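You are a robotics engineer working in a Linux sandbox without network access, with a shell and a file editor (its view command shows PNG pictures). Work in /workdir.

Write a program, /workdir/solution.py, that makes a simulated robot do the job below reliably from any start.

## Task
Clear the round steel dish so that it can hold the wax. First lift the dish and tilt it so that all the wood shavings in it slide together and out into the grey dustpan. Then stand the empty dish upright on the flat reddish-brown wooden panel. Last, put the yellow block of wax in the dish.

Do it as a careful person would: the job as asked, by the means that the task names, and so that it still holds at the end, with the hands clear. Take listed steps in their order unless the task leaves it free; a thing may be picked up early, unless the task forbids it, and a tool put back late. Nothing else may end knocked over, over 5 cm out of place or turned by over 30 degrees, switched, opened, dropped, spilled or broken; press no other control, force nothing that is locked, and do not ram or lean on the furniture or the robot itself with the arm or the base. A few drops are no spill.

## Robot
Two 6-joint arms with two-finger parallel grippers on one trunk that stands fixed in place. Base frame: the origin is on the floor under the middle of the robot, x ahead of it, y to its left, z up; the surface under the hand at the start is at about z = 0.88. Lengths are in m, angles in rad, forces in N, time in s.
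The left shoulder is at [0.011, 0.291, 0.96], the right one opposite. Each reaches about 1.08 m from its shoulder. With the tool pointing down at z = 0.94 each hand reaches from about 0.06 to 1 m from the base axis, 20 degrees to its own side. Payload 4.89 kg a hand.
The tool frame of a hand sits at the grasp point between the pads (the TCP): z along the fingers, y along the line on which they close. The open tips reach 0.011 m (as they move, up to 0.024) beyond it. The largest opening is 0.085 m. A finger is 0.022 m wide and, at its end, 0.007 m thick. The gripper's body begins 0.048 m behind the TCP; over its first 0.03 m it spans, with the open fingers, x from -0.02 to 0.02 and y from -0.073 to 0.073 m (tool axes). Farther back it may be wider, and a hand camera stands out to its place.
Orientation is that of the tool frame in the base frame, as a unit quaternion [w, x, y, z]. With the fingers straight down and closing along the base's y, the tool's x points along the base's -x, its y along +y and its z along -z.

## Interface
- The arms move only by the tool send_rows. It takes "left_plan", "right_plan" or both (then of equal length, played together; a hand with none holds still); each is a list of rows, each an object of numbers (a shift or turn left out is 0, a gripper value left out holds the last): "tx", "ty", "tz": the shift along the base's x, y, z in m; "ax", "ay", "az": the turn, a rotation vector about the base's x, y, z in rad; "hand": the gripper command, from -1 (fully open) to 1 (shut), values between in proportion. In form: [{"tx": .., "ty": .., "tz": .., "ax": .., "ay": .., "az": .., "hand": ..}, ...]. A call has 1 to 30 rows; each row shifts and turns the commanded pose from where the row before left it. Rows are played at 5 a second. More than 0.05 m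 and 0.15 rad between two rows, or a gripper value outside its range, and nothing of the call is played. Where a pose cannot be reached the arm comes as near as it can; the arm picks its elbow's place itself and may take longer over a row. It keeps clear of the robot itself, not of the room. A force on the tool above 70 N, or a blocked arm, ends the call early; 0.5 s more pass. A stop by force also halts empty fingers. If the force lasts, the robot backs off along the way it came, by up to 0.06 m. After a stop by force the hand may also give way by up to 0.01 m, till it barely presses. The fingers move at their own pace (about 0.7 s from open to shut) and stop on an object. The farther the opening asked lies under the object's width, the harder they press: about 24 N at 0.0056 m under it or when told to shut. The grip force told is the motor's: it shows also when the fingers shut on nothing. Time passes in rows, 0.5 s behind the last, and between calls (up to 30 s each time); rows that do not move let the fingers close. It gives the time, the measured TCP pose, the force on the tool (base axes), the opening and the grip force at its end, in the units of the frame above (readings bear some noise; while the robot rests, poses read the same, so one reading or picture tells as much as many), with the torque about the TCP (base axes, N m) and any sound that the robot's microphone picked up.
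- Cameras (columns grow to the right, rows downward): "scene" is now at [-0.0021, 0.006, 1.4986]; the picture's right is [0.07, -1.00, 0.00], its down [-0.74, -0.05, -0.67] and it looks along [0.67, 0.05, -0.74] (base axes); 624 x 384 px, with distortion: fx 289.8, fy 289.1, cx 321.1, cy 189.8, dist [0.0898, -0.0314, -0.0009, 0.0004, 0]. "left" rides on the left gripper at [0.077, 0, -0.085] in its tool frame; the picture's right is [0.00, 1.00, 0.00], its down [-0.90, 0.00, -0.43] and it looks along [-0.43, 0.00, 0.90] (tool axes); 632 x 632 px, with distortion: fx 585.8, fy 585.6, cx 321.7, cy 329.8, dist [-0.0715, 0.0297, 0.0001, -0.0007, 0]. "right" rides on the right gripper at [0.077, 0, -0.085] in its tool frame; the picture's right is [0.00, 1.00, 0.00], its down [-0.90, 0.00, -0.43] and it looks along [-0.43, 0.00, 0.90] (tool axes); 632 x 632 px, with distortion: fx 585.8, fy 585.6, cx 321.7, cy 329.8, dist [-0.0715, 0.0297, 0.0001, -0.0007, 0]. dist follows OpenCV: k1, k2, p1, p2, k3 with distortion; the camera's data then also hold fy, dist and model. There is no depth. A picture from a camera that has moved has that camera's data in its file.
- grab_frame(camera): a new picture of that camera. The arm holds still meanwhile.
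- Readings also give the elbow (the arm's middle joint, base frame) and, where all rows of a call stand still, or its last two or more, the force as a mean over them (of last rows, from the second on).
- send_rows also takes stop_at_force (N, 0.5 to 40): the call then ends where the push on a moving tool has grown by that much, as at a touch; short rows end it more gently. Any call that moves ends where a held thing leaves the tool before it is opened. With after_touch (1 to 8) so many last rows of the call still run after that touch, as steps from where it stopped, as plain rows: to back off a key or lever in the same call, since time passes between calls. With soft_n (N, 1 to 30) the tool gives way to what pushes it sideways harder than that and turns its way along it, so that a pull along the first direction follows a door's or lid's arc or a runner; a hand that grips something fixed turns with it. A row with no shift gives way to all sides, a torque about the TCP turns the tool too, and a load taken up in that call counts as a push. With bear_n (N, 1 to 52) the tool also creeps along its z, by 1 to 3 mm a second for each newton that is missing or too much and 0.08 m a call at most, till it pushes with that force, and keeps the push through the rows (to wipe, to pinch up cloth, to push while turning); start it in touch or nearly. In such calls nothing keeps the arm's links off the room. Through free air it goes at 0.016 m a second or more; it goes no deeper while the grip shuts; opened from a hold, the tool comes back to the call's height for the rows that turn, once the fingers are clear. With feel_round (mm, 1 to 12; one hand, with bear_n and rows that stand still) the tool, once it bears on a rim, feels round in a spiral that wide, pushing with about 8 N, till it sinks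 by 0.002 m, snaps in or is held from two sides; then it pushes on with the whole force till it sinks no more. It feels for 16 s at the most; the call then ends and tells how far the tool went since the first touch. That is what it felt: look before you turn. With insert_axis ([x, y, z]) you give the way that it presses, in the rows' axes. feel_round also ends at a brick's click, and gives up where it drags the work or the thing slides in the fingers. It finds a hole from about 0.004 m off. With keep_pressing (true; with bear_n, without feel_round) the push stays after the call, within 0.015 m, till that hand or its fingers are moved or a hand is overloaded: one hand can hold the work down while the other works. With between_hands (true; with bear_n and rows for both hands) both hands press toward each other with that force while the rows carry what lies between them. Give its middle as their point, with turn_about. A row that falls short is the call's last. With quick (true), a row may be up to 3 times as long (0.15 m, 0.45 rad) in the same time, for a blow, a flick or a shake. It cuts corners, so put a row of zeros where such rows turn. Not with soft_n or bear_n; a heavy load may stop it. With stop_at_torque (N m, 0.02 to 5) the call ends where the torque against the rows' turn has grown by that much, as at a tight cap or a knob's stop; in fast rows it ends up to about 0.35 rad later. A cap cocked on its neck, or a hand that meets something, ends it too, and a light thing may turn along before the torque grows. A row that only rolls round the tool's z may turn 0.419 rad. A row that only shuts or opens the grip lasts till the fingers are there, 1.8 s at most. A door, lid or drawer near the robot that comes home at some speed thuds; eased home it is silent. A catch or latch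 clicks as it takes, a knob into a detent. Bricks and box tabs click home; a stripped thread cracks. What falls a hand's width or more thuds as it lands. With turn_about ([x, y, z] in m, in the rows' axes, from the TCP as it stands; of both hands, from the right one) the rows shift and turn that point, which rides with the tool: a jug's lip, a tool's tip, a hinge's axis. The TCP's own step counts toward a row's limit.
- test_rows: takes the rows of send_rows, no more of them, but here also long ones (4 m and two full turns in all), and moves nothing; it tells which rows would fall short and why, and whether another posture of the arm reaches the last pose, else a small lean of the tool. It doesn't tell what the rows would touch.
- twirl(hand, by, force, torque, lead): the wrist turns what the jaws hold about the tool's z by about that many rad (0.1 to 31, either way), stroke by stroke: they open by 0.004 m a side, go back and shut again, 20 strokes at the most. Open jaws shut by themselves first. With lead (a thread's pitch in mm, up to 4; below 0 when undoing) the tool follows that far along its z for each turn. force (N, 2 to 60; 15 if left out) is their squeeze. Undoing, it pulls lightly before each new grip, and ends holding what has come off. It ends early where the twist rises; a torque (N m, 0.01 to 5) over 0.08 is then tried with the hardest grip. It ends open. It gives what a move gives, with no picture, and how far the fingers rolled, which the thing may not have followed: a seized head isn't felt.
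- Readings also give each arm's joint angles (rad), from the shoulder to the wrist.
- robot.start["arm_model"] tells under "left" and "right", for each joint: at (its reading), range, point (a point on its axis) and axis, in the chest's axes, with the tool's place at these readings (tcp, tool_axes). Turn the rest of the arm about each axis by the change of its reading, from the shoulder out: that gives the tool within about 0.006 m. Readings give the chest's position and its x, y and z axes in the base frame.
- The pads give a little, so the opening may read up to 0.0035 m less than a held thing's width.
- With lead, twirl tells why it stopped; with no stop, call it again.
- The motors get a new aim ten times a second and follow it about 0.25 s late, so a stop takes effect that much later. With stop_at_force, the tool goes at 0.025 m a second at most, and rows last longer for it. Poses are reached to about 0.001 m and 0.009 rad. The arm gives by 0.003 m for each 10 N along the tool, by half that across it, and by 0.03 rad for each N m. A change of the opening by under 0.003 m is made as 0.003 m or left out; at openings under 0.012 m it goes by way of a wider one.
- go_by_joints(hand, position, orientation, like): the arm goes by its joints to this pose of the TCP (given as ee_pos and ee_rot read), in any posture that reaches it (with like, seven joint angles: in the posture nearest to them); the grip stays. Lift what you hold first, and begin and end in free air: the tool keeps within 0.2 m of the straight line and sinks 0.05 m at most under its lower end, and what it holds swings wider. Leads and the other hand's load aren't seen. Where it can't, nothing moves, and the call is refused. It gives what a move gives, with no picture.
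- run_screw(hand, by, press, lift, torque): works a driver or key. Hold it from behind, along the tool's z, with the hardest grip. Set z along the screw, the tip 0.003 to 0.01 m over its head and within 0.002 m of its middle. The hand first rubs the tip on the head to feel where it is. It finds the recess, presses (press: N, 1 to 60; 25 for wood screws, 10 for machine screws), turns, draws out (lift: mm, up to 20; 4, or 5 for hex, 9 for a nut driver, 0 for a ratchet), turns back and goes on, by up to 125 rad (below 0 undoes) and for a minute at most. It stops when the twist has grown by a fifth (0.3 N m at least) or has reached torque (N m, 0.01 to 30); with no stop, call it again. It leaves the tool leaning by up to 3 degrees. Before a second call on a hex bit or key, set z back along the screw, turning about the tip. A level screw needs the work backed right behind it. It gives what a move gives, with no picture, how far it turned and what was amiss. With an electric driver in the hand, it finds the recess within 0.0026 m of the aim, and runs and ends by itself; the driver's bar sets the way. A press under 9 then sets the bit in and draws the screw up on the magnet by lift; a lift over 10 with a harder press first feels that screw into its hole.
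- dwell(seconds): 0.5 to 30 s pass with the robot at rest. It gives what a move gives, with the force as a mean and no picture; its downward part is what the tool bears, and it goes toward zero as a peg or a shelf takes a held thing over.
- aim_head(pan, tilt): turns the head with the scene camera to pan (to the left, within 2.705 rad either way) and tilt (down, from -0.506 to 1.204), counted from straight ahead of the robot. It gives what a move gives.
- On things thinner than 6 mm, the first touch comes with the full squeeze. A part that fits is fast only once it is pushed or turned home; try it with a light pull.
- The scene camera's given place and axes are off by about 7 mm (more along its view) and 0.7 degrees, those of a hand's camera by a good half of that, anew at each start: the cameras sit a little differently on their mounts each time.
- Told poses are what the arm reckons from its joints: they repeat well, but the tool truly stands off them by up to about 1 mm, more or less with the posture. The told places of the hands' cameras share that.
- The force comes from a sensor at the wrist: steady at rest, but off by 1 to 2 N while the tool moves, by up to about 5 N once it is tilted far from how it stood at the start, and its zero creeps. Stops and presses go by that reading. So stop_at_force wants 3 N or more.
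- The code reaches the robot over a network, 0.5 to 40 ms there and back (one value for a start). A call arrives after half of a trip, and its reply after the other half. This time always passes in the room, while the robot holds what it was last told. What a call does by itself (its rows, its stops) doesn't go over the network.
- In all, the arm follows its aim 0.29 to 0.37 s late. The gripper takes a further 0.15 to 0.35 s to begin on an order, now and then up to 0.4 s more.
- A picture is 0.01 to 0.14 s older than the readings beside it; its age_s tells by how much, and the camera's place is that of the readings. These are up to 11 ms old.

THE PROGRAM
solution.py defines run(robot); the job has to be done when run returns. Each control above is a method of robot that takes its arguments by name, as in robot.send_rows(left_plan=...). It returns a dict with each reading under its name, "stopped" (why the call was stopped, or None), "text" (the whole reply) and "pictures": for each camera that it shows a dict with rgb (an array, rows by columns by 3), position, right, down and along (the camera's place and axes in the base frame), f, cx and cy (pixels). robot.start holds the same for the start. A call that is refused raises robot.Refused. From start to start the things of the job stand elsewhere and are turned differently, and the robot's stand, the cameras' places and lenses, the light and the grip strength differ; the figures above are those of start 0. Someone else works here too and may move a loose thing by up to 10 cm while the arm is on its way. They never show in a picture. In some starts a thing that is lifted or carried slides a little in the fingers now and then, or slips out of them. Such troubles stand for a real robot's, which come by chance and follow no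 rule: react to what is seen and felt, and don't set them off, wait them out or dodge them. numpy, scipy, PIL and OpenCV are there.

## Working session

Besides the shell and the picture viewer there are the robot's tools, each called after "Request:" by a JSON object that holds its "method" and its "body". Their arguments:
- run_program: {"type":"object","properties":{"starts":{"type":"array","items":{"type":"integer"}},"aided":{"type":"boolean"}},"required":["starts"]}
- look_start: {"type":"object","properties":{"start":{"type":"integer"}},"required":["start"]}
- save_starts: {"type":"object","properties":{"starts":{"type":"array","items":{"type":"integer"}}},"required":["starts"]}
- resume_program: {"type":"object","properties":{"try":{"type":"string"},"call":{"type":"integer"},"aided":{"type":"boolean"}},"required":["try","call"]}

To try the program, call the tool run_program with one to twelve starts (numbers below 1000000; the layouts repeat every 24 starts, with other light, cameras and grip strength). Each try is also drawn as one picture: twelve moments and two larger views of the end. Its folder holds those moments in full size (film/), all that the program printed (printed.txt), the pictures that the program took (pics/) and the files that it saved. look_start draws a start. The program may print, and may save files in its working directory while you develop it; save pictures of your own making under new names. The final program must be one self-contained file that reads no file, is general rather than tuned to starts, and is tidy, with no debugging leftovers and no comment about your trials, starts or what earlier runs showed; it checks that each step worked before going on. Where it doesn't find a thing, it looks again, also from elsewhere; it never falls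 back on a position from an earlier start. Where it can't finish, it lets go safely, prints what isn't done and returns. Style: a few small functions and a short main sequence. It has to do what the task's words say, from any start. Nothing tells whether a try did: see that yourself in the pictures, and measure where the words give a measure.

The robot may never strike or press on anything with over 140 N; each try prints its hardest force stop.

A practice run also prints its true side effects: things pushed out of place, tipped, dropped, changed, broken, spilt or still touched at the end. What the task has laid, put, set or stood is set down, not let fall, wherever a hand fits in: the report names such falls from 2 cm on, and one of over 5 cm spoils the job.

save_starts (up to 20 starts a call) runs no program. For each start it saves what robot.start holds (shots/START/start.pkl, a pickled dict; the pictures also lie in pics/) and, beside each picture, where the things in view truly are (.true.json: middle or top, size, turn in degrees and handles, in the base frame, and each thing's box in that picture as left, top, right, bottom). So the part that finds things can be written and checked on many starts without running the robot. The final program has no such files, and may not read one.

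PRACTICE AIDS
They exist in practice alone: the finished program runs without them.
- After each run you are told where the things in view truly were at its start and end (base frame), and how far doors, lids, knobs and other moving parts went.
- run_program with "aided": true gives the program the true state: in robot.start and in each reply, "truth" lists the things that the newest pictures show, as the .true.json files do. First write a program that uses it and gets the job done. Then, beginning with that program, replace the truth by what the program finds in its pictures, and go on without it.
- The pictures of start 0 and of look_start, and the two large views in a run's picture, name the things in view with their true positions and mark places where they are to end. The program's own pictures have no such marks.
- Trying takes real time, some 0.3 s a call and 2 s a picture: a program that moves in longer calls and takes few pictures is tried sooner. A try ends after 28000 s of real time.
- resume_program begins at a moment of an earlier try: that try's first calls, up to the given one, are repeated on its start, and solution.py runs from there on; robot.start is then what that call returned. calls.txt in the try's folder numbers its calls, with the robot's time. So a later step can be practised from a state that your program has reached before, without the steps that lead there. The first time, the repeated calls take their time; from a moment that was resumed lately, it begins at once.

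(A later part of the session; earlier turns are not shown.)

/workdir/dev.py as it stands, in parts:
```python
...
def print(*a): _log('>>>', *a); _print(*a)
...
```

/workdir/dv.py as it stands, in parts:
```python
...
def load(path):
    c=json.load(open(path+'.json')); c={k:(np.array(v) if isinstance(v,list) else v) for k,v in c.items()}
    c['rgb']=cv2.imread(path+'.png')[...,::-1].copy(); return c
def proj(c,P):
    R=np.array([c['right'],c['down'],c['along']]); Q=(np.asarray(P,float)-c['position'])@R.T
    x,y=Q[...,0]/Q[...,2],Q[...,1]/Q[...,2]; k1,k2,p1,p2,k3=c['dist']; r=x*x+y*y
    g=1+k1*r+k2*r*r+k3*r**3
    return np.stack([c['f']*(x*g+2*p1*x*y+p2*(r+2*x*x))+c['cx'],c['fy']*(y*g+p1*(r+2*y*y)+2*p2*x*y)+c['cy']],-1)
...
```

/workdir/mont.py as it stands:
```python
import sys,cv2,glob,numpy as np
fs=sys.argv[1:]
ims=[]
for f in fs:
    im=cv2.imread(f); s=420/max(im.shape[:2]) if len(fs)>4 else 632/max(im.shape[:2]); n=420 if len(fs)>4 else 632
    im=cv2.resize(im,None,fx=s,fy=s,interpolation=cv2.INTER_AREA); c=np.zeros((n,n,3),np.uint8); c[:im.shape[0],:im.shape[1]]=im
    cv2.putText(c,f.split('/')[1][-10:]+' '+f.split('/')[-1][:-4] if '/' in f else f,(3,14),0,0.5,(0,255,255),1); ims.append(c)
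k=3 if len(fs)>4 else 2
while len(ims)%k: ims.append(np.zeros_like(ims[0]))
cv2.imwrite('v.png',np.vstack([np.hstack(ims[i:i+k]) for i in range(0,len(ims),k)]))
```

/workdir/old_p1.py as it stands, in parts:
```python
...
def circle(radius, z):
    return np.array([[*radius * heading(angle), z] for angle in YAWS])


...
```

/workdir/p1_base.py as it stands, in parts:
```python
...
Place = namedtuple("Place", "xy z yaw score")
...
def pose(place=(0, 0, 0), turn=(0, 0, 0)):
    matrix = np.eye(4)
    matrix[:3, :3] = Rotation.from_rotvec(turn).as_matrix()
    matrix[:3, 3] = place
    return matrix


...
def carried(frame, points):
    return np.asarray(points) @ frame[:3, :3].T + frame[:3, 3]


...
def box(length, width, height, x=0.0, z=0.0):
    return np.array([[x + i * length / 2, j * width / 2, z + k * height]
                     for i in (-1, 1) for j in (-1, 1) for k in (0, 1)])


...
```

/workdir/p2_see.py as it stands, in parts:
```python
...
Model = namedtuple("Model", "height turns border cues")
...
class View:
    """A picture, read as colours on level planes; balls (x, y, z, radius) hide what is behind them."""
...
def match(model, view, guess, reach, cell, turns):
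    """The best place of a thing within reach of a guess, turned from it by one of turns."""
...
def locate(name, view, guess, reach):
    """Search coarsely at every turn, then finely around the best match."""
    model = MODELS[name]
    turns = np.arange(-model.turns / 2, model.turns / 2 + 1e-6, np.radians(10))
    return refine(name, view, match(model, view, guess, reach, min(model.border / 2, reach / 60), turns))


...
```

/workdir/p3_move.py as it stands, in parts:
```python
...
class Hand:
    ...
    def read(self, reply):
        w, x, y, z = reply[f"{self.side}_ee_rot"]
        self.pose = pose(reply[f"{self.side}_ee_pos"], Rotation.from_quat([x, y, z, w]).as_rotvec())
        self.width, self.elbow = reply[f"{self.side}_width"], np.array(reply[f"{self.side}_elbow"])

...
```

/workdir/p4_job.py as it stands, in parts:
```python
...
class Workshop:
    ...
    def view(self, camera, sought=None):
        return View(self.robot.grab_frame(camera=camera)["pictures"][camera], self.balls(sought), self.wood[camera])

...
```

Request:
{"method": "run_program", "body": {"starts": [24,27,30,32], "aided": true}}

```text
start 24: the program ran to its end; ended at 126 s after 74 calls; force stops 0; side effects: none; picture: runs/006_start24/film.png
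truly, at the start (base frame, m): steel oil dish middle [0.821, -0.253, 0.9], turned -53.0 degrees; dustpan middle [0.513, -0.141, 0.912], turned 159.0 degrees; wood shaving middle [0.825, -0.27, 0.896], turned -53.0 degrees; wood shaving middle [0.81, -0.245, 0.893], turned -51.0 degrees; wood shaving middle [0.843, -0.238, 0.895], turned -53.0 degrees; cherry panel middle [0.871, 0.247, 0.889], turned -99.0 degrees; beeswax block middle [0.538, 0.22, 0.891], turned 76.0 degrees; sanding block middle [0.56, 0.11, 0.895], turned -100.0 degrees; diamond sharpening stone middle [0.55, 0.4, 0.893], turned -179.0 degrees; short pine board middle [0.373, 0.42, 0.89], turned 180.0 degrees
truly, at the end (base frame, m): steel oil dish middle [0.823, -0.266, 0.9], turned -53.0 degrees; dustpan middle [0.513, -0.141, 0.912], turned 159.0 degrees; wood shaving middle [0.835, -0.283, 0.896], turned -54.0 degrees; wood shaving middle [0.813, -0.259, 0.894], turned -44.0 degrees; wood shaving middle [0.847, -0.259, 0.895], turned -65.0 degrees; cherry panel middle [0.871, 0.247, 0.889], turned -99.0 degrees; beeswax block middle [0.538, 0.22, 0.891], turned 76.0 degrees
clear_dish: the dish is not where it was
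clear_dish: the dish is not where it was
clear_dish: the dish is not where it was
clear_dish: the dish is not where it was
clear_dish: the dish is not where it was
clear_dish: the dish is not where it was
Not done: the dish does not stand empty on the panel, and the wax is not in it.

start 27: the program ran to its end; ended at 133 s after 74 calls; force stops 0; side effects: none; picture: runs/006_start27/film.png
truly, at the start (base frame, m): steel oil dish middle [0.892, -0.152, 0.9], turned -3.0 degrees; dustpan middle [0.431, -0.21, 0.912], turned 2.0 degrees; wood shaving middle [0.907, -0.16, 0.896], turned -3.0 degrees; wood shaving middle [0.878, -0.155, 0.893], turned -1.0 degrees; wood shaving middle [0.894, -0.126, 0.895], turned -3.0 degrees; cherry panel middle [0.882, 0.163, 0.889], turned 176.0 degrees; beeswax block middle [0.807, 0.005, 0.891], turned -5.0 degrees
truly, at the end (base frame, m): steel oil dish middle [0.912, -0.159, 0.9], turned 31.0 degrees; dustpan middle [0.431, -0.21, 0.912], turned 2.0 degrees; wood shaving middle [0.934, -0.157, 0.897], turned -91.0 degrees; wood shaving middle [0.927, -0.18, 0.893], turned -139.0 degrees; wood shaving middle [0.901, -0.173, 0.895], turned 102.0 degrees; cherry panel middle [0.882, 0.163, 0.889], turned 176.0 degrees; beeswax block middle [0.807, 0.005, 0.891], turned -5.0 degrees
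clear_dish: the dish is not where it was
clear_dish: the dish is not where it was
clear_dish: the dish is not where it was
clear_dish: the dish is not where it was
clear_dish: the dish is not where it was
clear_dish: the dish is not where it was
Not done: the dish does not stand empty on the panel, and the wax is not in it.

start 30: the program ran to its end; ended at 104 s after 74 calls; force stops 0; side effects: none; picture: runs/006_start30/film.png
truly, at the start (base frame, m): steel oil dish middle [0.491, 0.234, 0.9], turned -125.0 degrees; dustpan middle [0.713, 0.28, 0.912], turned -93.0 degrees; wood shaving middle [0.477, 0.225, 0.896], turned -125.0 degrees; wood shaving middle [0.496, 0.247, 0.893], turned -123.0 degrees; wood shaving middle [0.513, 0.218, 0.895], turned -125.0 degrees; cherry panel middle [0.271, -0.233, 0.889], turned -95.0 degrees; beeswax block middle [0.35, 0.083, 0.891], turned 52.0 degrees
truly, at the end (base frame, m): steel oil dish middle [0.479, 0.248, 0.9], turned -106.0 degrees; dustpan middle [0.713, 0.28, 0.912], turned -93.0 degrees; wood shaving middle [0.468, 0.238, 0.895], turned -90.0 degrees; wood shaving middle [0.466, 0.267, 0.893], turned -96.0 degrees; wood shaving middle [0.491, 0.269, 0.895], turned -51.0 degrees; cherry panel middle [0.271, -0.233, 0.889], turned -95.0 degrees; beeswax block middle [0.35, 0.083, 0.891], turned 52.0 degrees
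clear_dish: the dish is not where it was
clear_dish: the dish is not where it was
clear_dish: the dish is not where it was
clear_dish: the dish is not where it was
clear_dish: the dish is not where it was
clear_dish: the dish is not where it was
Not done: the dish does not stand empty on the panel, and the wax is not in it.

start 32: the program ran to its end; ended at 117 s after 74 calls; force stops 0; side effects: none; picture: runs/006_start32/film.png
truly, at the start (base frame, m): steel oil dish middle [0.866, -0.338, 0.9], turned 22.0 degrees; dustpan middle [0.389, -0.264, 0.912], turned 44.0 degrees; wood shaving middle [0.883, -0.338, 0.896], turned 22.0 degrees; wood shaving middle [0.855, -0.347, 0.893], turned 24.0 degrees; wood shaving middle [0.856, -0.313, 0.895], turned 22.0 degrees; cherry panel middle [0.831, 0.284, 0.889], turned -131.0 degrees; beeswax block middle [0.64, 0.098, 0.891], turned 107.0 degrees; sanding block middle [0.51, 0.06, 0.895], turned -100.0 degrees
truly, at the end (base frame, m): steel oil dish middle [0.897, -0.346, 0.9], turned 61.0 degrees; dustpan middle [0.389, -0.264, 0.912], turned 44.0 degrees; wood shaving middle [0.913, -0.332, 0.896], turned 63.0 degrees; wood shaving middle [0.909, -0.36, 0.894], turned 70.0 degrees; wood shaving middle [0.883, -0.341, 0.895], turned 103.0 degrees; cherry panel middle [0.831, 0.284, 0.889], turned -131.0 degrees; beeswax block middle [0.64, 0.098, 0.891], turned 107.0 degrees
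clear_dish: the dish is not where it was
clear_dish: the dish is not where it was
clear_dish: the dish is not where it was
clear_dish: the dish is not where it was
clear_dish: the dish is not where it was
clear_dish: the dish is not where it was
Not done: the dish does not stand empty on the panel, and the wax is not in it.
```

```bash
cd /workdir && for s in 24 32; do head -42 runs/006_start$s/log.txt | cut -c1-170; echo; done; ls runs/006_start24/pics | head -20 | tr '\n' ' '
```

```text
        T dish [0.821, -0.253, 0.9] yaw -53.0 tilt 0
        T dustpan [0.513, -0.141, 0.912] yaw 159.0 tilt 0
        T panel [0.871, 0.247, 0.889] yaw -99.0 tilt 0
        T wax [0.538, 0.22, 0.891] yaw 76.0 tilt 0
  1 t=2.2 r n=7 [0.3002, -0.2858, 1.44] w=0.0853 F=[-0.2, 0.1, -0.3]
  2 t=4.4 l n=8 [0.2995, 0.2857, 1.4398] w=0.0853 F=[0.3, 0.2, -0.3]
  3 grab_frame {'camera': 'scene'}
      locate panel (3, 'scene') xy [0.879 0.257] z 0.880 score 0.91 moved 365 err [ 8. 10.] dyaw 1
      locate dustpan (3, 'scene') xy [ 0.492 -0.128] z 0.880 score 0.86 moved 180 err [12.  1.] dyaw 1
      locate dish (3, 'scene') xy [ 0.839 -0.25 ] z 0.880 score 0.65 moved 332 err [18.  3.]
      GRIP dish left lean 38 cam +0.54 yaw -10
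  4 t=7.0 l n=1 [0.2996, 0.2856, 1.4399] w=0.0204 F=[0.4, 0.2, -0.2] hand=0.53
  5 t=13.7 l n=30 [0.7559, -0.1905, 1.0171] w=0.0204 F=[-0.9, 1.7, 1.0]
  6 grab_frame {'camera': 'left'}
      locate dish (6, 'left') xy [ 0.826 -0.258] z 0.880 score 0.71 moved 15 err [ 5. -5.]
  7 t=14.8 l n=2 [0.7926, -0.208, 0.9514] w=0.0204 F=[-1.1, 1.4, 0.6]
  8 grab_frame {'camera': 'left'}
      locate dish (8, 'left') xy [ 0.826 -0.257] z 0.880 score 0.61 moved 1 err [ 5. -4.]
  9 t=17.2 l n=8 [0.8138, -0.21, 0.9237] w=0.0204 F=[-0.8, 1.7, 0.4]
 10 t=18.4 l n=1 [0.8138, -0.21, 0.9234] w=0.0061 F=[-1.0, 1.3, 0.8] hand=1.00
        T dish [0.829, -0.255, 0.902] yaw -44.0 tilt 2
 11 grab_frame {'camera': 'left'}
      locate dish (11, 'left') xy [ 0.835 -0.259] z 0.880 score 0.28 moved 9 err [ 6. -4.]
>>> clear_dish: the dish is not where it was
 12 t=19.8 l n=1 [0.8137, -0.2101, 0.9234] w=0.0189 F=[-0.7, 1.5, 0.5] hand=0.55
        T dish [0.828, -0.255, 0.9] yaw -45.0 tilt 0
 13 t=21.8 l n=7 [0.7413, -0.1979, 1.0179] w=0.0189 F=[-0.2, 1.4, 0.4]
 14 t=28.5 l n=30 [0.3006, 0.2848, 1.4409] w=0.0189 F=[0.2, -0.2, -0.3]
 15 grab_frame {'camera': 'scene'}
      locate panel (15, 'scene') xy [0.879 0.257] z 0.880 score 0.91 moved 365 err [ 8. 10.] dyaw 1
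      locate dustpan (15, 'scene') xy [ 0.492 -0.128] z 0.880 score 0.86 moved 180 err [12.  1.] dyaw 1
      locate dish (15, 'scene') xy [ 0.848 -0.251] z 0.880 score 0.70 moved 339 err [20.  4.]
      GRIP dish left lean 38 cam -0.54 yaw -50
 16 t=30.0 l n=1 [0.3007, 0.2848, 1.4408] w=0.0189 F=[-0.1, -0.3, 0.0] hand=0.53
 17 t=35.0 l n=21 [0.7542, -0.2082, 1.0189] w=0.0189 F=[1.5, 0.1, -1.0]
 18 grab_frame {'camera': 'left'}
      locate dish (18, 'left') xy [ 0.834 -0.252] z 0.880 score 0.86 moved 14 err [6. 3.]
 19 t=36.4 l n=3 [0.7736, -0.2481, 0.9513] w=0.0189 F=[0.9, 0.2, -0.3]
 20 grab_frame {'camera': 'left'}
      locate dish (20, 'left') xy [ 0.831 -0.251] z 0.880 score 0.54 moved 3 err [3. 4.]
 21 t=38.5 l n=7 [0.7843, -0.264, 0.923] w=0.0189 F=[1.2, 0.4, -0.9]
 22 t=40.0 l n=1 [0.7843, -0.2641, 0.9231] w=0.0053 F=[1.2, 0.3, -0.3] hand=1.00

        T dish [0.866, -0.338, 0.9] yaw 22.0 tilt 0
        T dustpan [0.389, -0.264, 0.912] yaw 44.0 tilt 0
        T panel [0.831, 0.284, 0.889] yaw -131.0 tilt 0
        T wax [0.64, 0.098, 0.891] yaw 107.0 tilt 0
  1 t=2.0 r n=6 [0.3003, -0.2856, 1.4397] w=0.0852 F=[0.2, 0.3, 0.2]
  2 t=4.1 l n=7 [0.2998, 0.2859, 1.439] w=0.0852 F=[-0.1, 0.0, 0.0]
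  3 grab_frame {'camera': 'scene'}
      locate panel (3, 'scene') xy [0.834 0.287] z 0.880 score 0.86 moved 358 err [3. 3.] dyaw -1
      locate dustpan (3, 'scene') xy [ 0.408 -0.24 ] z 0.880 score 0.76 moved 321 err [-7. -0.] dyaw -0
      locate dish (3, 'scene') xy [ 0.861 -0.343] z 0.880 score 0.75 moved 419 err [-5. -5.]
      GRIP dish right lean 38 cam -0.54 yaw -25
  4 t=6.6 r n=1 [0.3, -0.2854, 1.4398] w=0.0201 F=[0.3, 0.9, 0.1] hand=0.53
  5 t=10.7 r n=17 [0.7948, -0.2637, 1.0186] w=0.0201 F=[0.0, 0.9, 0.5]
  6 grab_frame {'camera': 'right'}
      locate dish (6, 'right') xy [ 0.866 -0.341] z 0.880 score 0.79 moved 5 err [ 0. -3.]
  7 t=12.1 r n=3 [0.8468, -0.2828, 0.9503] w=0.0201 F=[0.5, 0.8, 0.7]
  8 grab_frame {'camera': 'right'}
      locate dish (8, 'right') xy [ 0.867 -0.34 ] z 0.880 score 0.43 moved 1 err [ 1. -2.]
  9 t=14.5 r n=8 [0.8679, -0.2924, 0.9233] w=0.0201 F=[0.7, 0.7, 0.8]
 10 t=16.0 r n=1 [0.868, -0.2925, 0.923] w=0.006 F=[0.7, 0.9, 1.2] hand=1.00
        T dish [0.873, -0.34, 0.901] yaw 30.0 tilt 2
 11 grab_frame {'camera': 'right'}
      locate dish (11, 'right') xy [ 0.882 -0.354] z 0.880 score 0.17 moved 21 err [  9. -14.]
>>> clear_dish: the dish is not where it was
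 12 t=17.4 r n=1 [0.868, -0.2925, 0.9231] w=0.0189 F=[0.6, 0.9, 1.1] hand=0.55
        T dish [0.873, -0.34, 0.9] yaw 30.0 tilt 0
 13 t=19.5 r n=7 [0.8007, -0.2617, 1.019] w=0.0189 F=[1.8, 0.1, 0.6]
 14 t=23.6 r n=17 [0.2994, -0.2854, 1.4399] w=0.0189 F=[0.6, 0.5, -0.4]
 15 grab_frame {'camera': 'scene'}
      locate panel (15, 'scene') xy [0.832 0.287] z 0.880 score 0.87 moved 357 err [1. 3.] dyaw -1
      locate dustpan (15, 'scene') xy [ 0.408 -0.24 ] z 0.880 score 0.76 moved 321 err [-7. -0.] dyaw -0
      locate dish (15, 'scene') xy [ 0.867 -0.345] z 0.880 score 0.75 moved 424 err [-6. -5.]
      GRIP dish right lean 38 cam -0.54 yaw -25
 16 t=25.1 r n=1 [0.2997, -0.2856, 1.44] w=0.0189 F=[0.7, 0.5, -0.1] hand=0.53
 17 t=29.2 r n=17 [0.8009, -0.2652, 1.0191] w=0.0189 F=[0.6, 0.5, 1.5]
 18 grab_frame {'camera': 'right'}
      locate dish (18, 'right') xy [ 0.872 -0.343] z 0.880 score 0.82 moved 5 err [-1. -3.]
 19 t=30.5 r n=3 [0.8531, -0.286, 0.9507] w=0.0189 F=[0.9, 1.0, 1.3]
 20 grab_frame {'camera': 'right'}
      locate dish (20, 'right') xy [ 0.874 -0.342] z 0.880 score 0.45 moved 2 err [ 1. -2.]
 21 t=32.9 r n=8 [0.8742, -0.2931, 0.9232] w=0.0189 F=[0.8, 1.0, 0.5]
 22 t=34.4 r n=1 [0.8742, -0.2932, 0.923] w=0.0065 F=[1.1, 0.5, 0.3] hand=1.00

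000_left.json 000_left.png 000_right.json 000_right.png 000_scene.json 000_scene.png 003_scene.json 003_scene.png 007_left.json 007_left.png 009_left.json 009_left.png 012_left.json 012_left.png 018_scene.json 018_scene.png 022_left.json 022_left.png 024_left.json 024_left.png 
```

```bash
cd /workdir && python mont.py runs/006_start24/pics/0{07,09,12}_left.png runs/006_start32/pics/0{07,09,12}_right.png runs/006_start30/pics/0{07,09,12}_left.png; grep -h "locate dish" runs/006_start{27,30}/log.txt | head -8;  grep -h "locate dish" runs/006_start30/log.txt | head -8
```

```text
      locate dish (3, 'scene') xy [ 0.887 -0.143] z 0.880 score 0.76 moved 303 err [-5.  9.]
      locate dish (6, 'left') xy [ 0.896 -0.16 ] z 0.880 score 0.58 moved 19 err [ 4. -8.]
      locate dish (8, 'left') xy [ 0.895 -0.159] z 0.880 score 0.39 moved 1 err [ 3. -7.]
      locate dish (11, 'left') xy [ 0.916 -0.202] z 0.880 score 0.21 moved 48 err [ 18. -41.]
      locate dish (15, 'scene') xy [ 0.893 -0.151] z 0.880 score 0.74 moved 312 err [-5. 10.]
      locate dish (18, 'left') xy [ 0.892 -0.157] z 0.880 score 0.80 moved 6 err [-6.  4.]
      locate dish (20, 'left') xy [ 0.892 -0.156] z 0.880 score 0.63 moved 1 err [-6.  5.]
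      locate dish (23, 'left') xy [ 0.89  -0.148] z 0.880 score 0.29 moved 8 err [-6.  5.]
      locate dish (3, 'scene') xy [0.484 0.236] z 0.880 score 0.84 moved 272 err [-7.  2.]
      locate dish (6, 'left') xy [0.482 0.239] z 0.880 score 0.75 moved 4 err [-9.  5.]
      locate dish (8, 'left') xy [0.485 0.239] z 0.880 score 0.35 moved 3 err [-6.  5.]
      locate dish (11, 'left') xy [0.535 0.194] z 0.880 score 0.10 moved 67 err [ 46. -42.]
      locate dish (15, 'scene') xy [0.481 0.238] z 0.880 score 0.84 moved 276 err [-8.  2.]
      locate dish (18, 'left') xy [0.481 0.24 ] z 0.880 score 0.73 moved 2 err [-8.  4.]
      locate dish (20, 'left') xy [0.483 0.241] z 0.880 score 0.36 moved 2 err [-6.  5.]
      locate dish (23, 'left') xy [0.537 0.199] z 0.880 score 0.09 moved 68 err [ 50. -41.][ WARN:0@0.092] global loadsave.cpp:275 findDecoder imread_('runs/006_start32/pics/012_right.png'): can't open/read file: check file path/integrity
Traceback (most recent call last):
  File "/workdir/mont.py", line 5, in <module>
    im=cv2.imread(f); s=420/max(im.shape[:2]) if len(fs)>4 else 632/max(im.shape[:2]); n=420 if len(fs)>4 else 632
                                ^^^^^^^^
AttributeError: 'NoneType' object has no attribute 'shape'
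```

View /workdir/v.png

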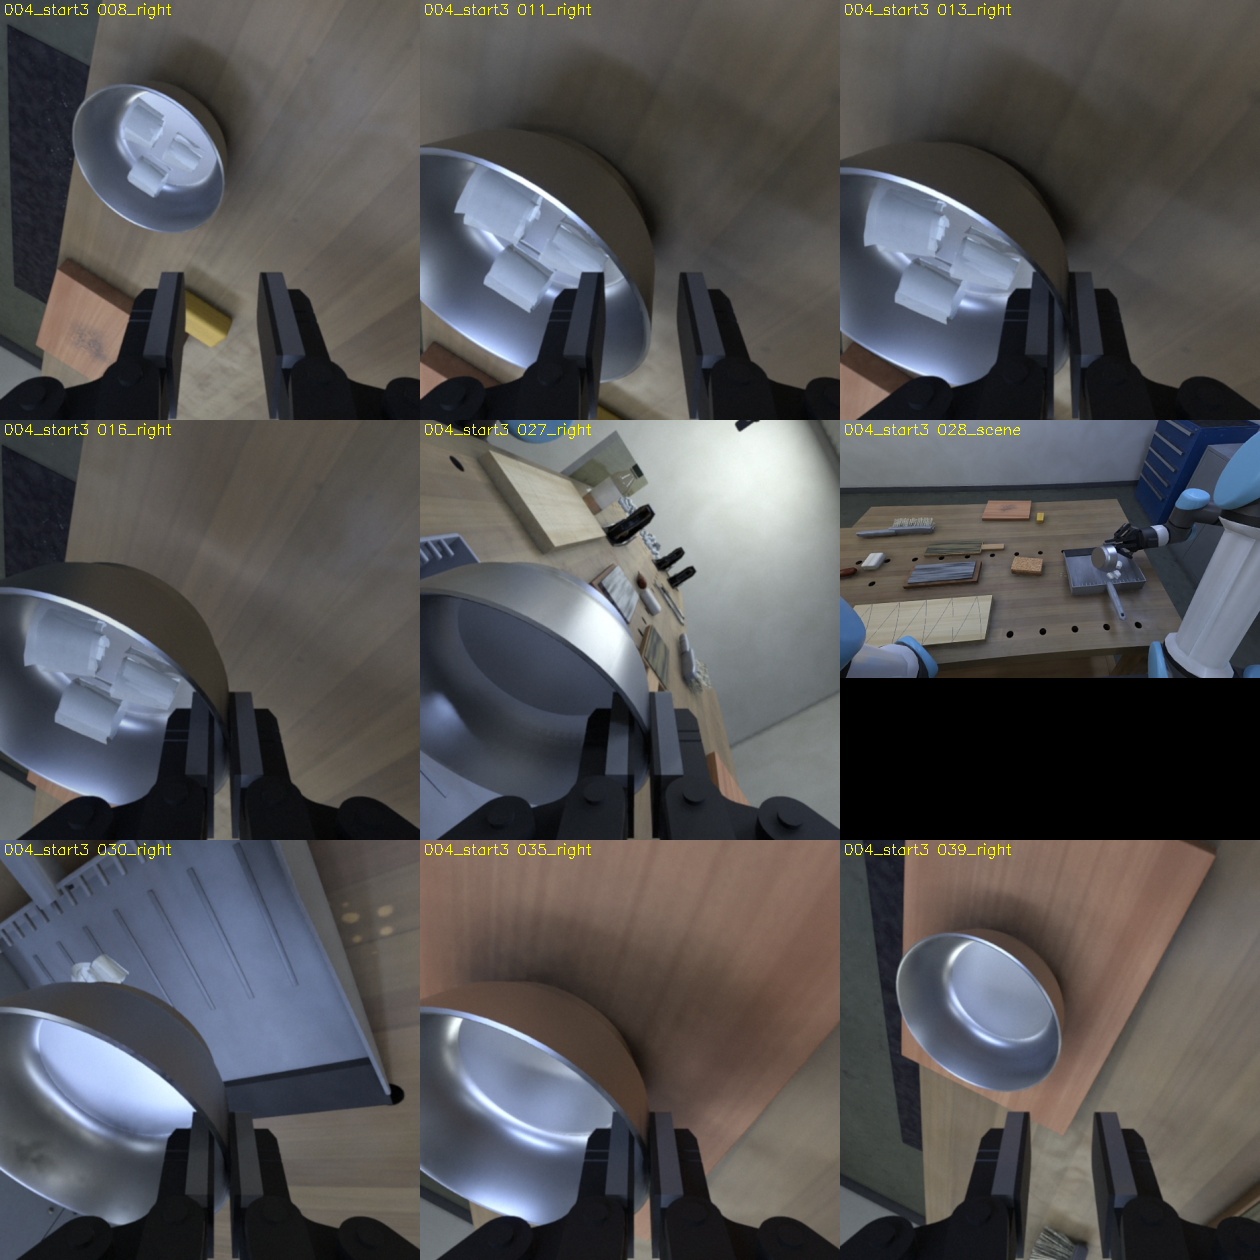

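```bash
cd /workdir && cat > f1.py <<'E'
import cv2,numpy as np,dv,pickle
ims=[]
for s in range(24):
  for c in ('left','right'):
    P=pickle.load(open(f'shots/{s}/start.pkl','rb'))['pictures'][c]
    im=P['rgb'][...,::-1]
    t=np.hstack([im[390:632,0:170],im[390:632,462:632]]); t=cv2.resize(t,None,fx=0.55,fy=0.55,interpolation=cv2.INTER_AREA)
    t=np.uint8(255*(t/255.)**0.7); ims.append(t)
    if s<3: print(P['f'],P['fy'],P['cx'],P['cy'],P['dist'])
cv2.imwrite('v.png',np.vstack([np.hstack(ims[i:i+8]) for i in range(0,48,8)]))
E
python f1.py
```

```text
585.8 585.6 321.7 329.8 [-0.0715  0.0297  0.0001 -0.0007  0.    ]
585.8 585.6 321.7 329.8 [-0.0715  0.0297  0.0001 -0.0007  0.    ]
585.8 585.6 321.7 329.8 [-0.0715  0.0297  0.0001 -0.0007  0.    ]
585.8 585.6 321.7 329.8 [-0.0715  0.0297  0.0001 -0.0007  0.    ]
585.8 585.6 321.7 329.8 [-0.0715  0.0297  0.0001 -0.0007  0.    ]
585.8 585.6 321.7 329.8 [-0.0715  0.0297  0.0001 -0.0007  0.    ]
```

View /workdir/v.png

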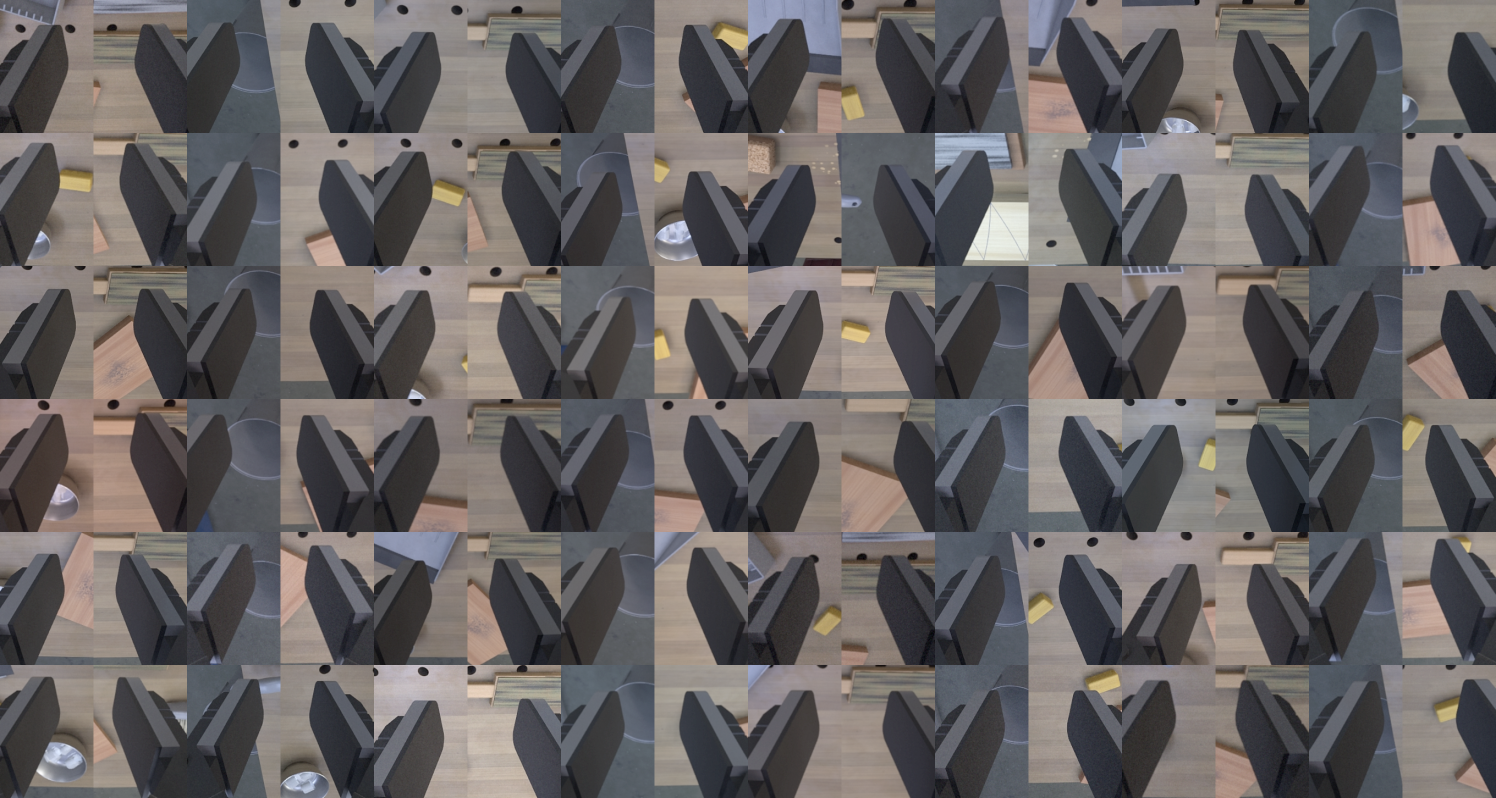

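```bash
cd /workdir && cat > f2.py <<'E'
import pickle,glob,sys,json,dv
exec(''.join(open(f).read() for f in ('p1_base.py','p2_see.py')))
H=float(sys.argv[1])
PAD = Model(0.0, 0.0, 0.002, {"edge": [box(0.022, 0.0065, H)]})
def tool(S,side):
    w,x,y,z=S[side+'_ee_rot']; return pose(S[side+'_ee_pos'],Rotation.from_quat([x,y,z,w]).as_rotvec())
def eye_shift(view, tool, width):
    tips = carried(tool, [[0, sign * (width / 2 + 0.0033), 0.011] for sign in (-1, 1)])
    found=[];sc=[]
    for tip in tips:
        p=Place(tip[:2],tip[2],0.0,0.0)
        for reach,cell in ((0.018,0.0006),(0.003,0.0002)): p=match(PAD,view,p,reach,cell,[0.0])
        found.append([*p.xy,p.z]); sc.append(p.score)
    found=np.array(found)
    scale = np.linalg.norm(tips[0]-tips[1]) / np.linalg.norm(found[0]-found[1])
    eye = tips.mean(0) + (view.eye - found.mean(0)) * scale
    return tool[:3,:3].T @ (eye - view.eye),sc,(found[0]-found[1])[0]
R=[];SH={}
for s in range(24):
  S=pickle.load(open(f'shots/{s}/start.pkl','rb'))
  for c in ('left','right'):
    d,sc,sk=eye_shift(View(S['pictures'][c],np.zeros((0,4))),tool(S,c),S[c+'_width']); R.append([*(d*1000),*sc,sk*1000])
R=np.array(R); np.set_printoptions(precision=2,suppress=True,linewidth=200)
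print('mean',R.mean(0),'sd',R.std(0),'\nmin',R.min(0),'max',R.max(0))
import re
for run in sorted(glob.glob('runs/006_*')):
    rec=pickle.load(open(run+'/rec.pkl','rb')); out=[]
    for c in ('left','right'):
        P=dv.load(run+f'/pics/000_{c}'); 
        def toolof(P):
            y=P['right']; z=0.9035*P['along']-0.4286*P['down']; z/=np.linalg.norm(z); x=np.cross(y,z); T=np.eye(4); T[:3,:3]=np.c_[x,y,z]; T[:3,3]=P['position']-T[:3,:3]@[0.077,0,-0.085]; return T
        d,sc,_=eye_shift(View(P,np.zeros((0,4))),toolof(P),0.0852)
        files=sorted(glob.glob(run+f'/pics/*_{c}.png'))[1:]; rs=[r for r in rec if r['tag'][1]==c]
        for f,r in list(zip(files,rs)):
            if r['found'][3]<0.33: continue
            P=dv.load(f[:-4]); P['position']=P['position']+toolof(P)[:3,:3]@d
            p=locate('dish',View(P,r['balls'],r['wood']),Place(*r['guess']),0.12); t=np.array(r['truth']['centre'][:2])
            out.append(f"{np.round(1000*(r['found'][0]-t))}->{np.round(1000*(p.xy-t))}{p.score:.2f}")
        if rs: print(run,c,d*1000,' '.join(out[:6]))
E
python f2.py 0.02; python f2.py 0.03
```

```text
mean [0.25 0.64 0.55 0.5  0.54 0.44] sd [3.16 2.76 2.02 0.05 0.05 1.44] 
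min [-6.49 -6.85 -2.54  0.41  0.42 -3.4 ] max [8.21 7.33 6.61 0.6  0.61 4.82]
runs/006_start24 left [-2.15 -4.64 -0.83] [ 5. -5.]->[ 2. -1.]0.73 [ 5. -4.]->[1. 1.]0.58 [6. 3.]->[2. 0.]0.82 [3. 4.]->[1. 1.]0.51 [-3. -3.]->[ 1. -1.]0.80 [-5. -3.]->[-1.  0.]0.58
runs/006_start27 left [2.67 5.67 2.04] [ 4. -8.]->[ 0. -0.]0.86 [ 3. -7.]->[-1. -0.]0.56 [-6.  4.]->[ 0. -1.]0.87 [-6.  5.]->[-1.  0.]0.68 [-7.  3.]->[-1. -1.]0.88 [-7.  4.]->[-1. -0.]0.67
runs/006_start30 left [-6.76  1.45 14.25] [-9.  5.]->[-6.  2.]0.75 [-6.  5.]->[-6.  5.]0.29 [-8.  4.]->[-6.  2.]0.77 [-6.  5.]->[-6.  5.]0.28 [-9.  5.]->[-6.  3.]0.78 [-6.  5.]->[-6.  5.]0.28
runs/006_start32 right [-0.56  1.28  1.44] [ 0. -3.]->[ 0. -1.]0.87 [ 1. -2.]->[ 0. -1.]0.54 [-1. -3.]->[-1. -1.]0.90 [ 1. -2.]->[ 0. -1.]0.56 [ 0. -2.]->[ 0. -1.]0.91 [ 2. -2.]->[ 1. -1.]0.55
mean [ 0.17  0.5  -0.1   0.49  0.52 -0.06] sd [3.12 2.61 2.29 0.08 0.06 1.6 ] 
min [-6.56 -6.96 -4.67  0.35  0.37 -4.4 ] max [8.46 7.25 6.43 0.64 0.65 5.02]
runs/006_start24 left [-2.25 -4.64 -0.83] [ 5. -5.]->[ 2. -1.]0.73 [ 5. -4.]->[1. 1.]0.58 [6. 3.]->[2. 0.]0.81 [3. 4.]->[1. 0.]0.51 [-3. -3.]->[1. 0.]0.80 [-5. -3.]->[-1.  0.]0.59
runs/006_start27 left [2.67 5.67 2.04] [ 4. -8.]->[ 0. -0.]0.85 [ 3. -7.]->[-1. -0.]0.56 [-6.  4.]->[ 0. -1.]0.87 [-6.  5.]->[-1.  0.]0.68 [-7.  3.]->[-1. -1.]0.87 [-7.  4.]->[-1. -0.]0.67
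runs/006_start30 left [-7.99 -3.45  4.12] [-9.  5.]->[-1. -2.]0.80 [-6.  5.]->[-2.  0.]0.41 [-8.  4.]->[-3. -1.]0.78 [-6.  5.]->[-2. -1.]0.43 [-9.  5.]->[-3. -1.]0.79 [-6.  5.]->[-2. -1.]0.41
runs/006_start32 right [-0.63  1.18  1.64] [ 0. -3.]->[ 0. -1.]0.87 [ 1. -2.]->[ 0. -1.]0.54 [-1. -3.]->[-1. -1.]0.90 [ 1. -2.]->[ 0. -1.]0.56 [ 0. -2.]->[ 0. -1.]0.91 [ 2. -2.]->[ 1. -1.]0.55
```

```bash
cd /workdir && cat > f3.py <<'E'
import sys; sys.argv=['',0.03]
src=open('f2.py').read(); exec(src[:src.index('R=[];')])
def toolof(P):
    y=P['right']; z=0.9035*P['along']-0.4286*P['down']; z/=np.linalg.norm(z); x=np.cross(y,z); T=np.eye(4); T[:3,:3]=np.c_[x,y,z]; T[:3,3]=P['position']-T[:3,:3]@[0.077,0,-0.085]; return T
ims=[]
for f in ['runs/006_start30/pics/000_left','runs/006_start27/pics/000_left','shots/4/pics/000_right']:
    P=dv.load(f); T=toolof(P); d,sc,sk=eye_shift(View(P,np.zeros((0,4))),T,0.0852); P['position']=P['position']+T[:3,:3]@d
    im=np.uint8(255*(P['rgb'][...,::-1]/255.)**0.6); im=cv2.resize(im,None,fx=2,fy=2,interpolation=cv2.INTER_CUBIC)
    for sg in (-1,1):
        pts=carried(T,[[x,sg*(0.0426+y),z] for x in(-.011,.011) for y in (0,0.0065) for z in (0.011,0.011-0.0375)])
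        for u in dv.proj(P,pts): cv2.circle(im,tuple(np.int32(u*2+.5)),3,(0,0,255),-1)
    ims.append(np.vstack([im[780:,:400],im[780:,-400:]]))
cv2.imwrite('v.png',np.hstack(ims))
E
python f3.py
```

```text
(no output)
```

View /workdir/v.png

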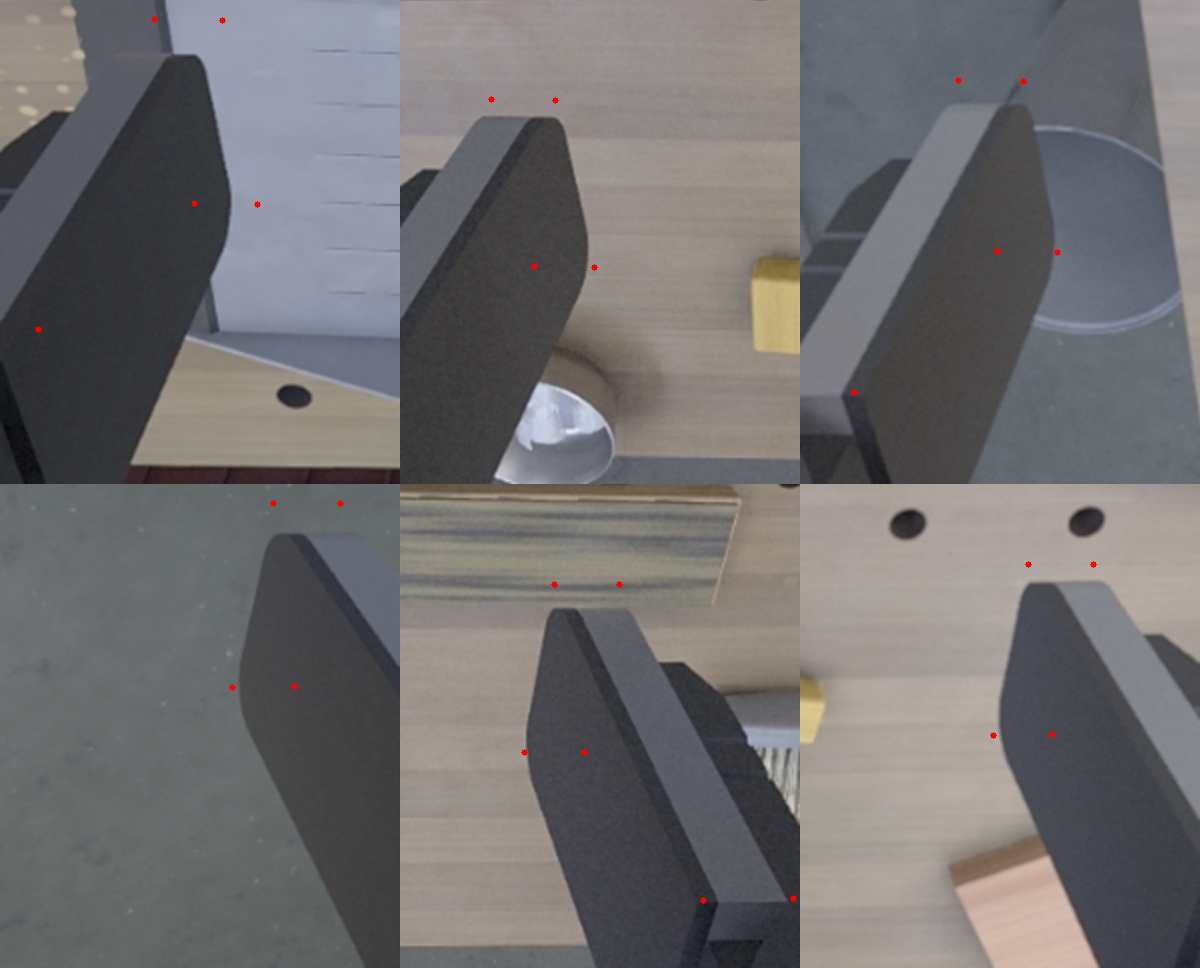

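```bash
cd /workdir && cat > f4.py <<'E'
import sys; sys.argv=['',0.03]
src=open('f2.py').read(); exec(src[:src.index('R=[];')])
np.set_printoptions(precision=2,suppress=True,linewidth=200)
def toolof(P):
    y=P['right']; z=0.9035*P['along']-0.4286*P['down']; z/=np.linalg.norm(z); x=np.cross(y,z); T=np.eye(4); T[:3,:3]=np.c_[x,y,z]; T[:3,3]=P['position']-T[:3,:3]@[0.077,0,-0.085]; return T
Ps=[dv.load(f[:-4]) for f in sorted(glob.glob('shots/*/pics/000_[lr]*.png'))+sorted(glob.glob('runs/006*/pics/000_[lr]*.png'))]
V=[(View(P,np.zeros((0,4))),toolof(P)) for P in Ps]
for r,t,H in ((0.003,0.0075,0.0375),(0.0045,0.0075,0.0375),(0.006,0.0075,0.0375),(0.0045,0.007,0.0375),(0.0045,0.008,0.0375),(0.0045,0.0075,0.025)):
    PAD=Model(0.0,0.0,0.002,{"edge":[np.vstack([box(0.022-2*r,t,H),box(0.022-0.6*r,t,H-0.3*r,z=0.3*r),box(0.022,t,H-r,z=r)])]})
    R=[]
    for v,T in V:
        d,sc,sk=eye_shift(v,T,0.0852+t-0.0066); R.append([*(d*1000),*sc,sk*1000])
    R=np.array(R); print(r,t,H,'mean',R.mean(0),'sd',R.std(0),'min',R.min(0),'max',R.max(0))
E
python f4.py
```

```text
0.003 0.0075 0.0375 mean [ 0.34  0.07 -1.47  0.36  0.37 -0.73] sd [4.28 3.13 5.89 0.07 0.06 3.95] min [ -7.97  -6.06 -30.46   0.13   0.21 -13.44] max [23.4  11.48  6.2   0.5   0.52 12.8 ]
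0.0045 0.0075 0.0375 mean [-0.37  0.23 -1.26  0.36  0.36 -0.86] sd [3.11 3.05 4.35 0.07 0.05 3.93] min [ -7.97  -5.31 -18.91   0.17   0.22 -13.59] max [ 6.93  9.1   5.84  0.51  0.5  14.  ]
0.006 0.0075 0.0375 mean [-0.44  0.22 -1.32  0.35  0.35 -0.75] sd [3.11 3.   4.62 0.06 0.04 4.12] min [ -7.87  -6.07 -21.03   0.18   0.22 -13.59] max [ 7.16  9.21  5.84  0.49  0.46 14.2 ]
0.0045 0.007 0.0375 mean [-0.17  0.31 -0.98  0.39  0.41 -0.74] sd [3.15 2.86 4.54 0.08 0.06 2.82] min [ -8.04  -5.36 -18.82   0.17   0.27 -13.39] max [7.53 7.21 6.06 0.55 0.55 7.25]
0.0045 0.008 0.0375 mean [ 0.33 -0.24 -2.04  0.33  0.35 -1.04] sd [4.39 3.05 6.48 0.07 0.04 3.79] min [ -7.8   -8.08 -30.     0.14   0.18 -14.24] max [23.04  5.72  6.01  0.5   0.44  5.09]
0.0045 0.0075 0.025 mean [-0.1   0.54  0.35  0.53  0.53 -0.24] sd [3.14 2.67 2.98 0.06 0.05 2.35] min [-8.11 -5.2  -7.81  0.43  0.41 -8.91] max [ 7.61  7.22  6.03  0.67  0.65 10.25]
```

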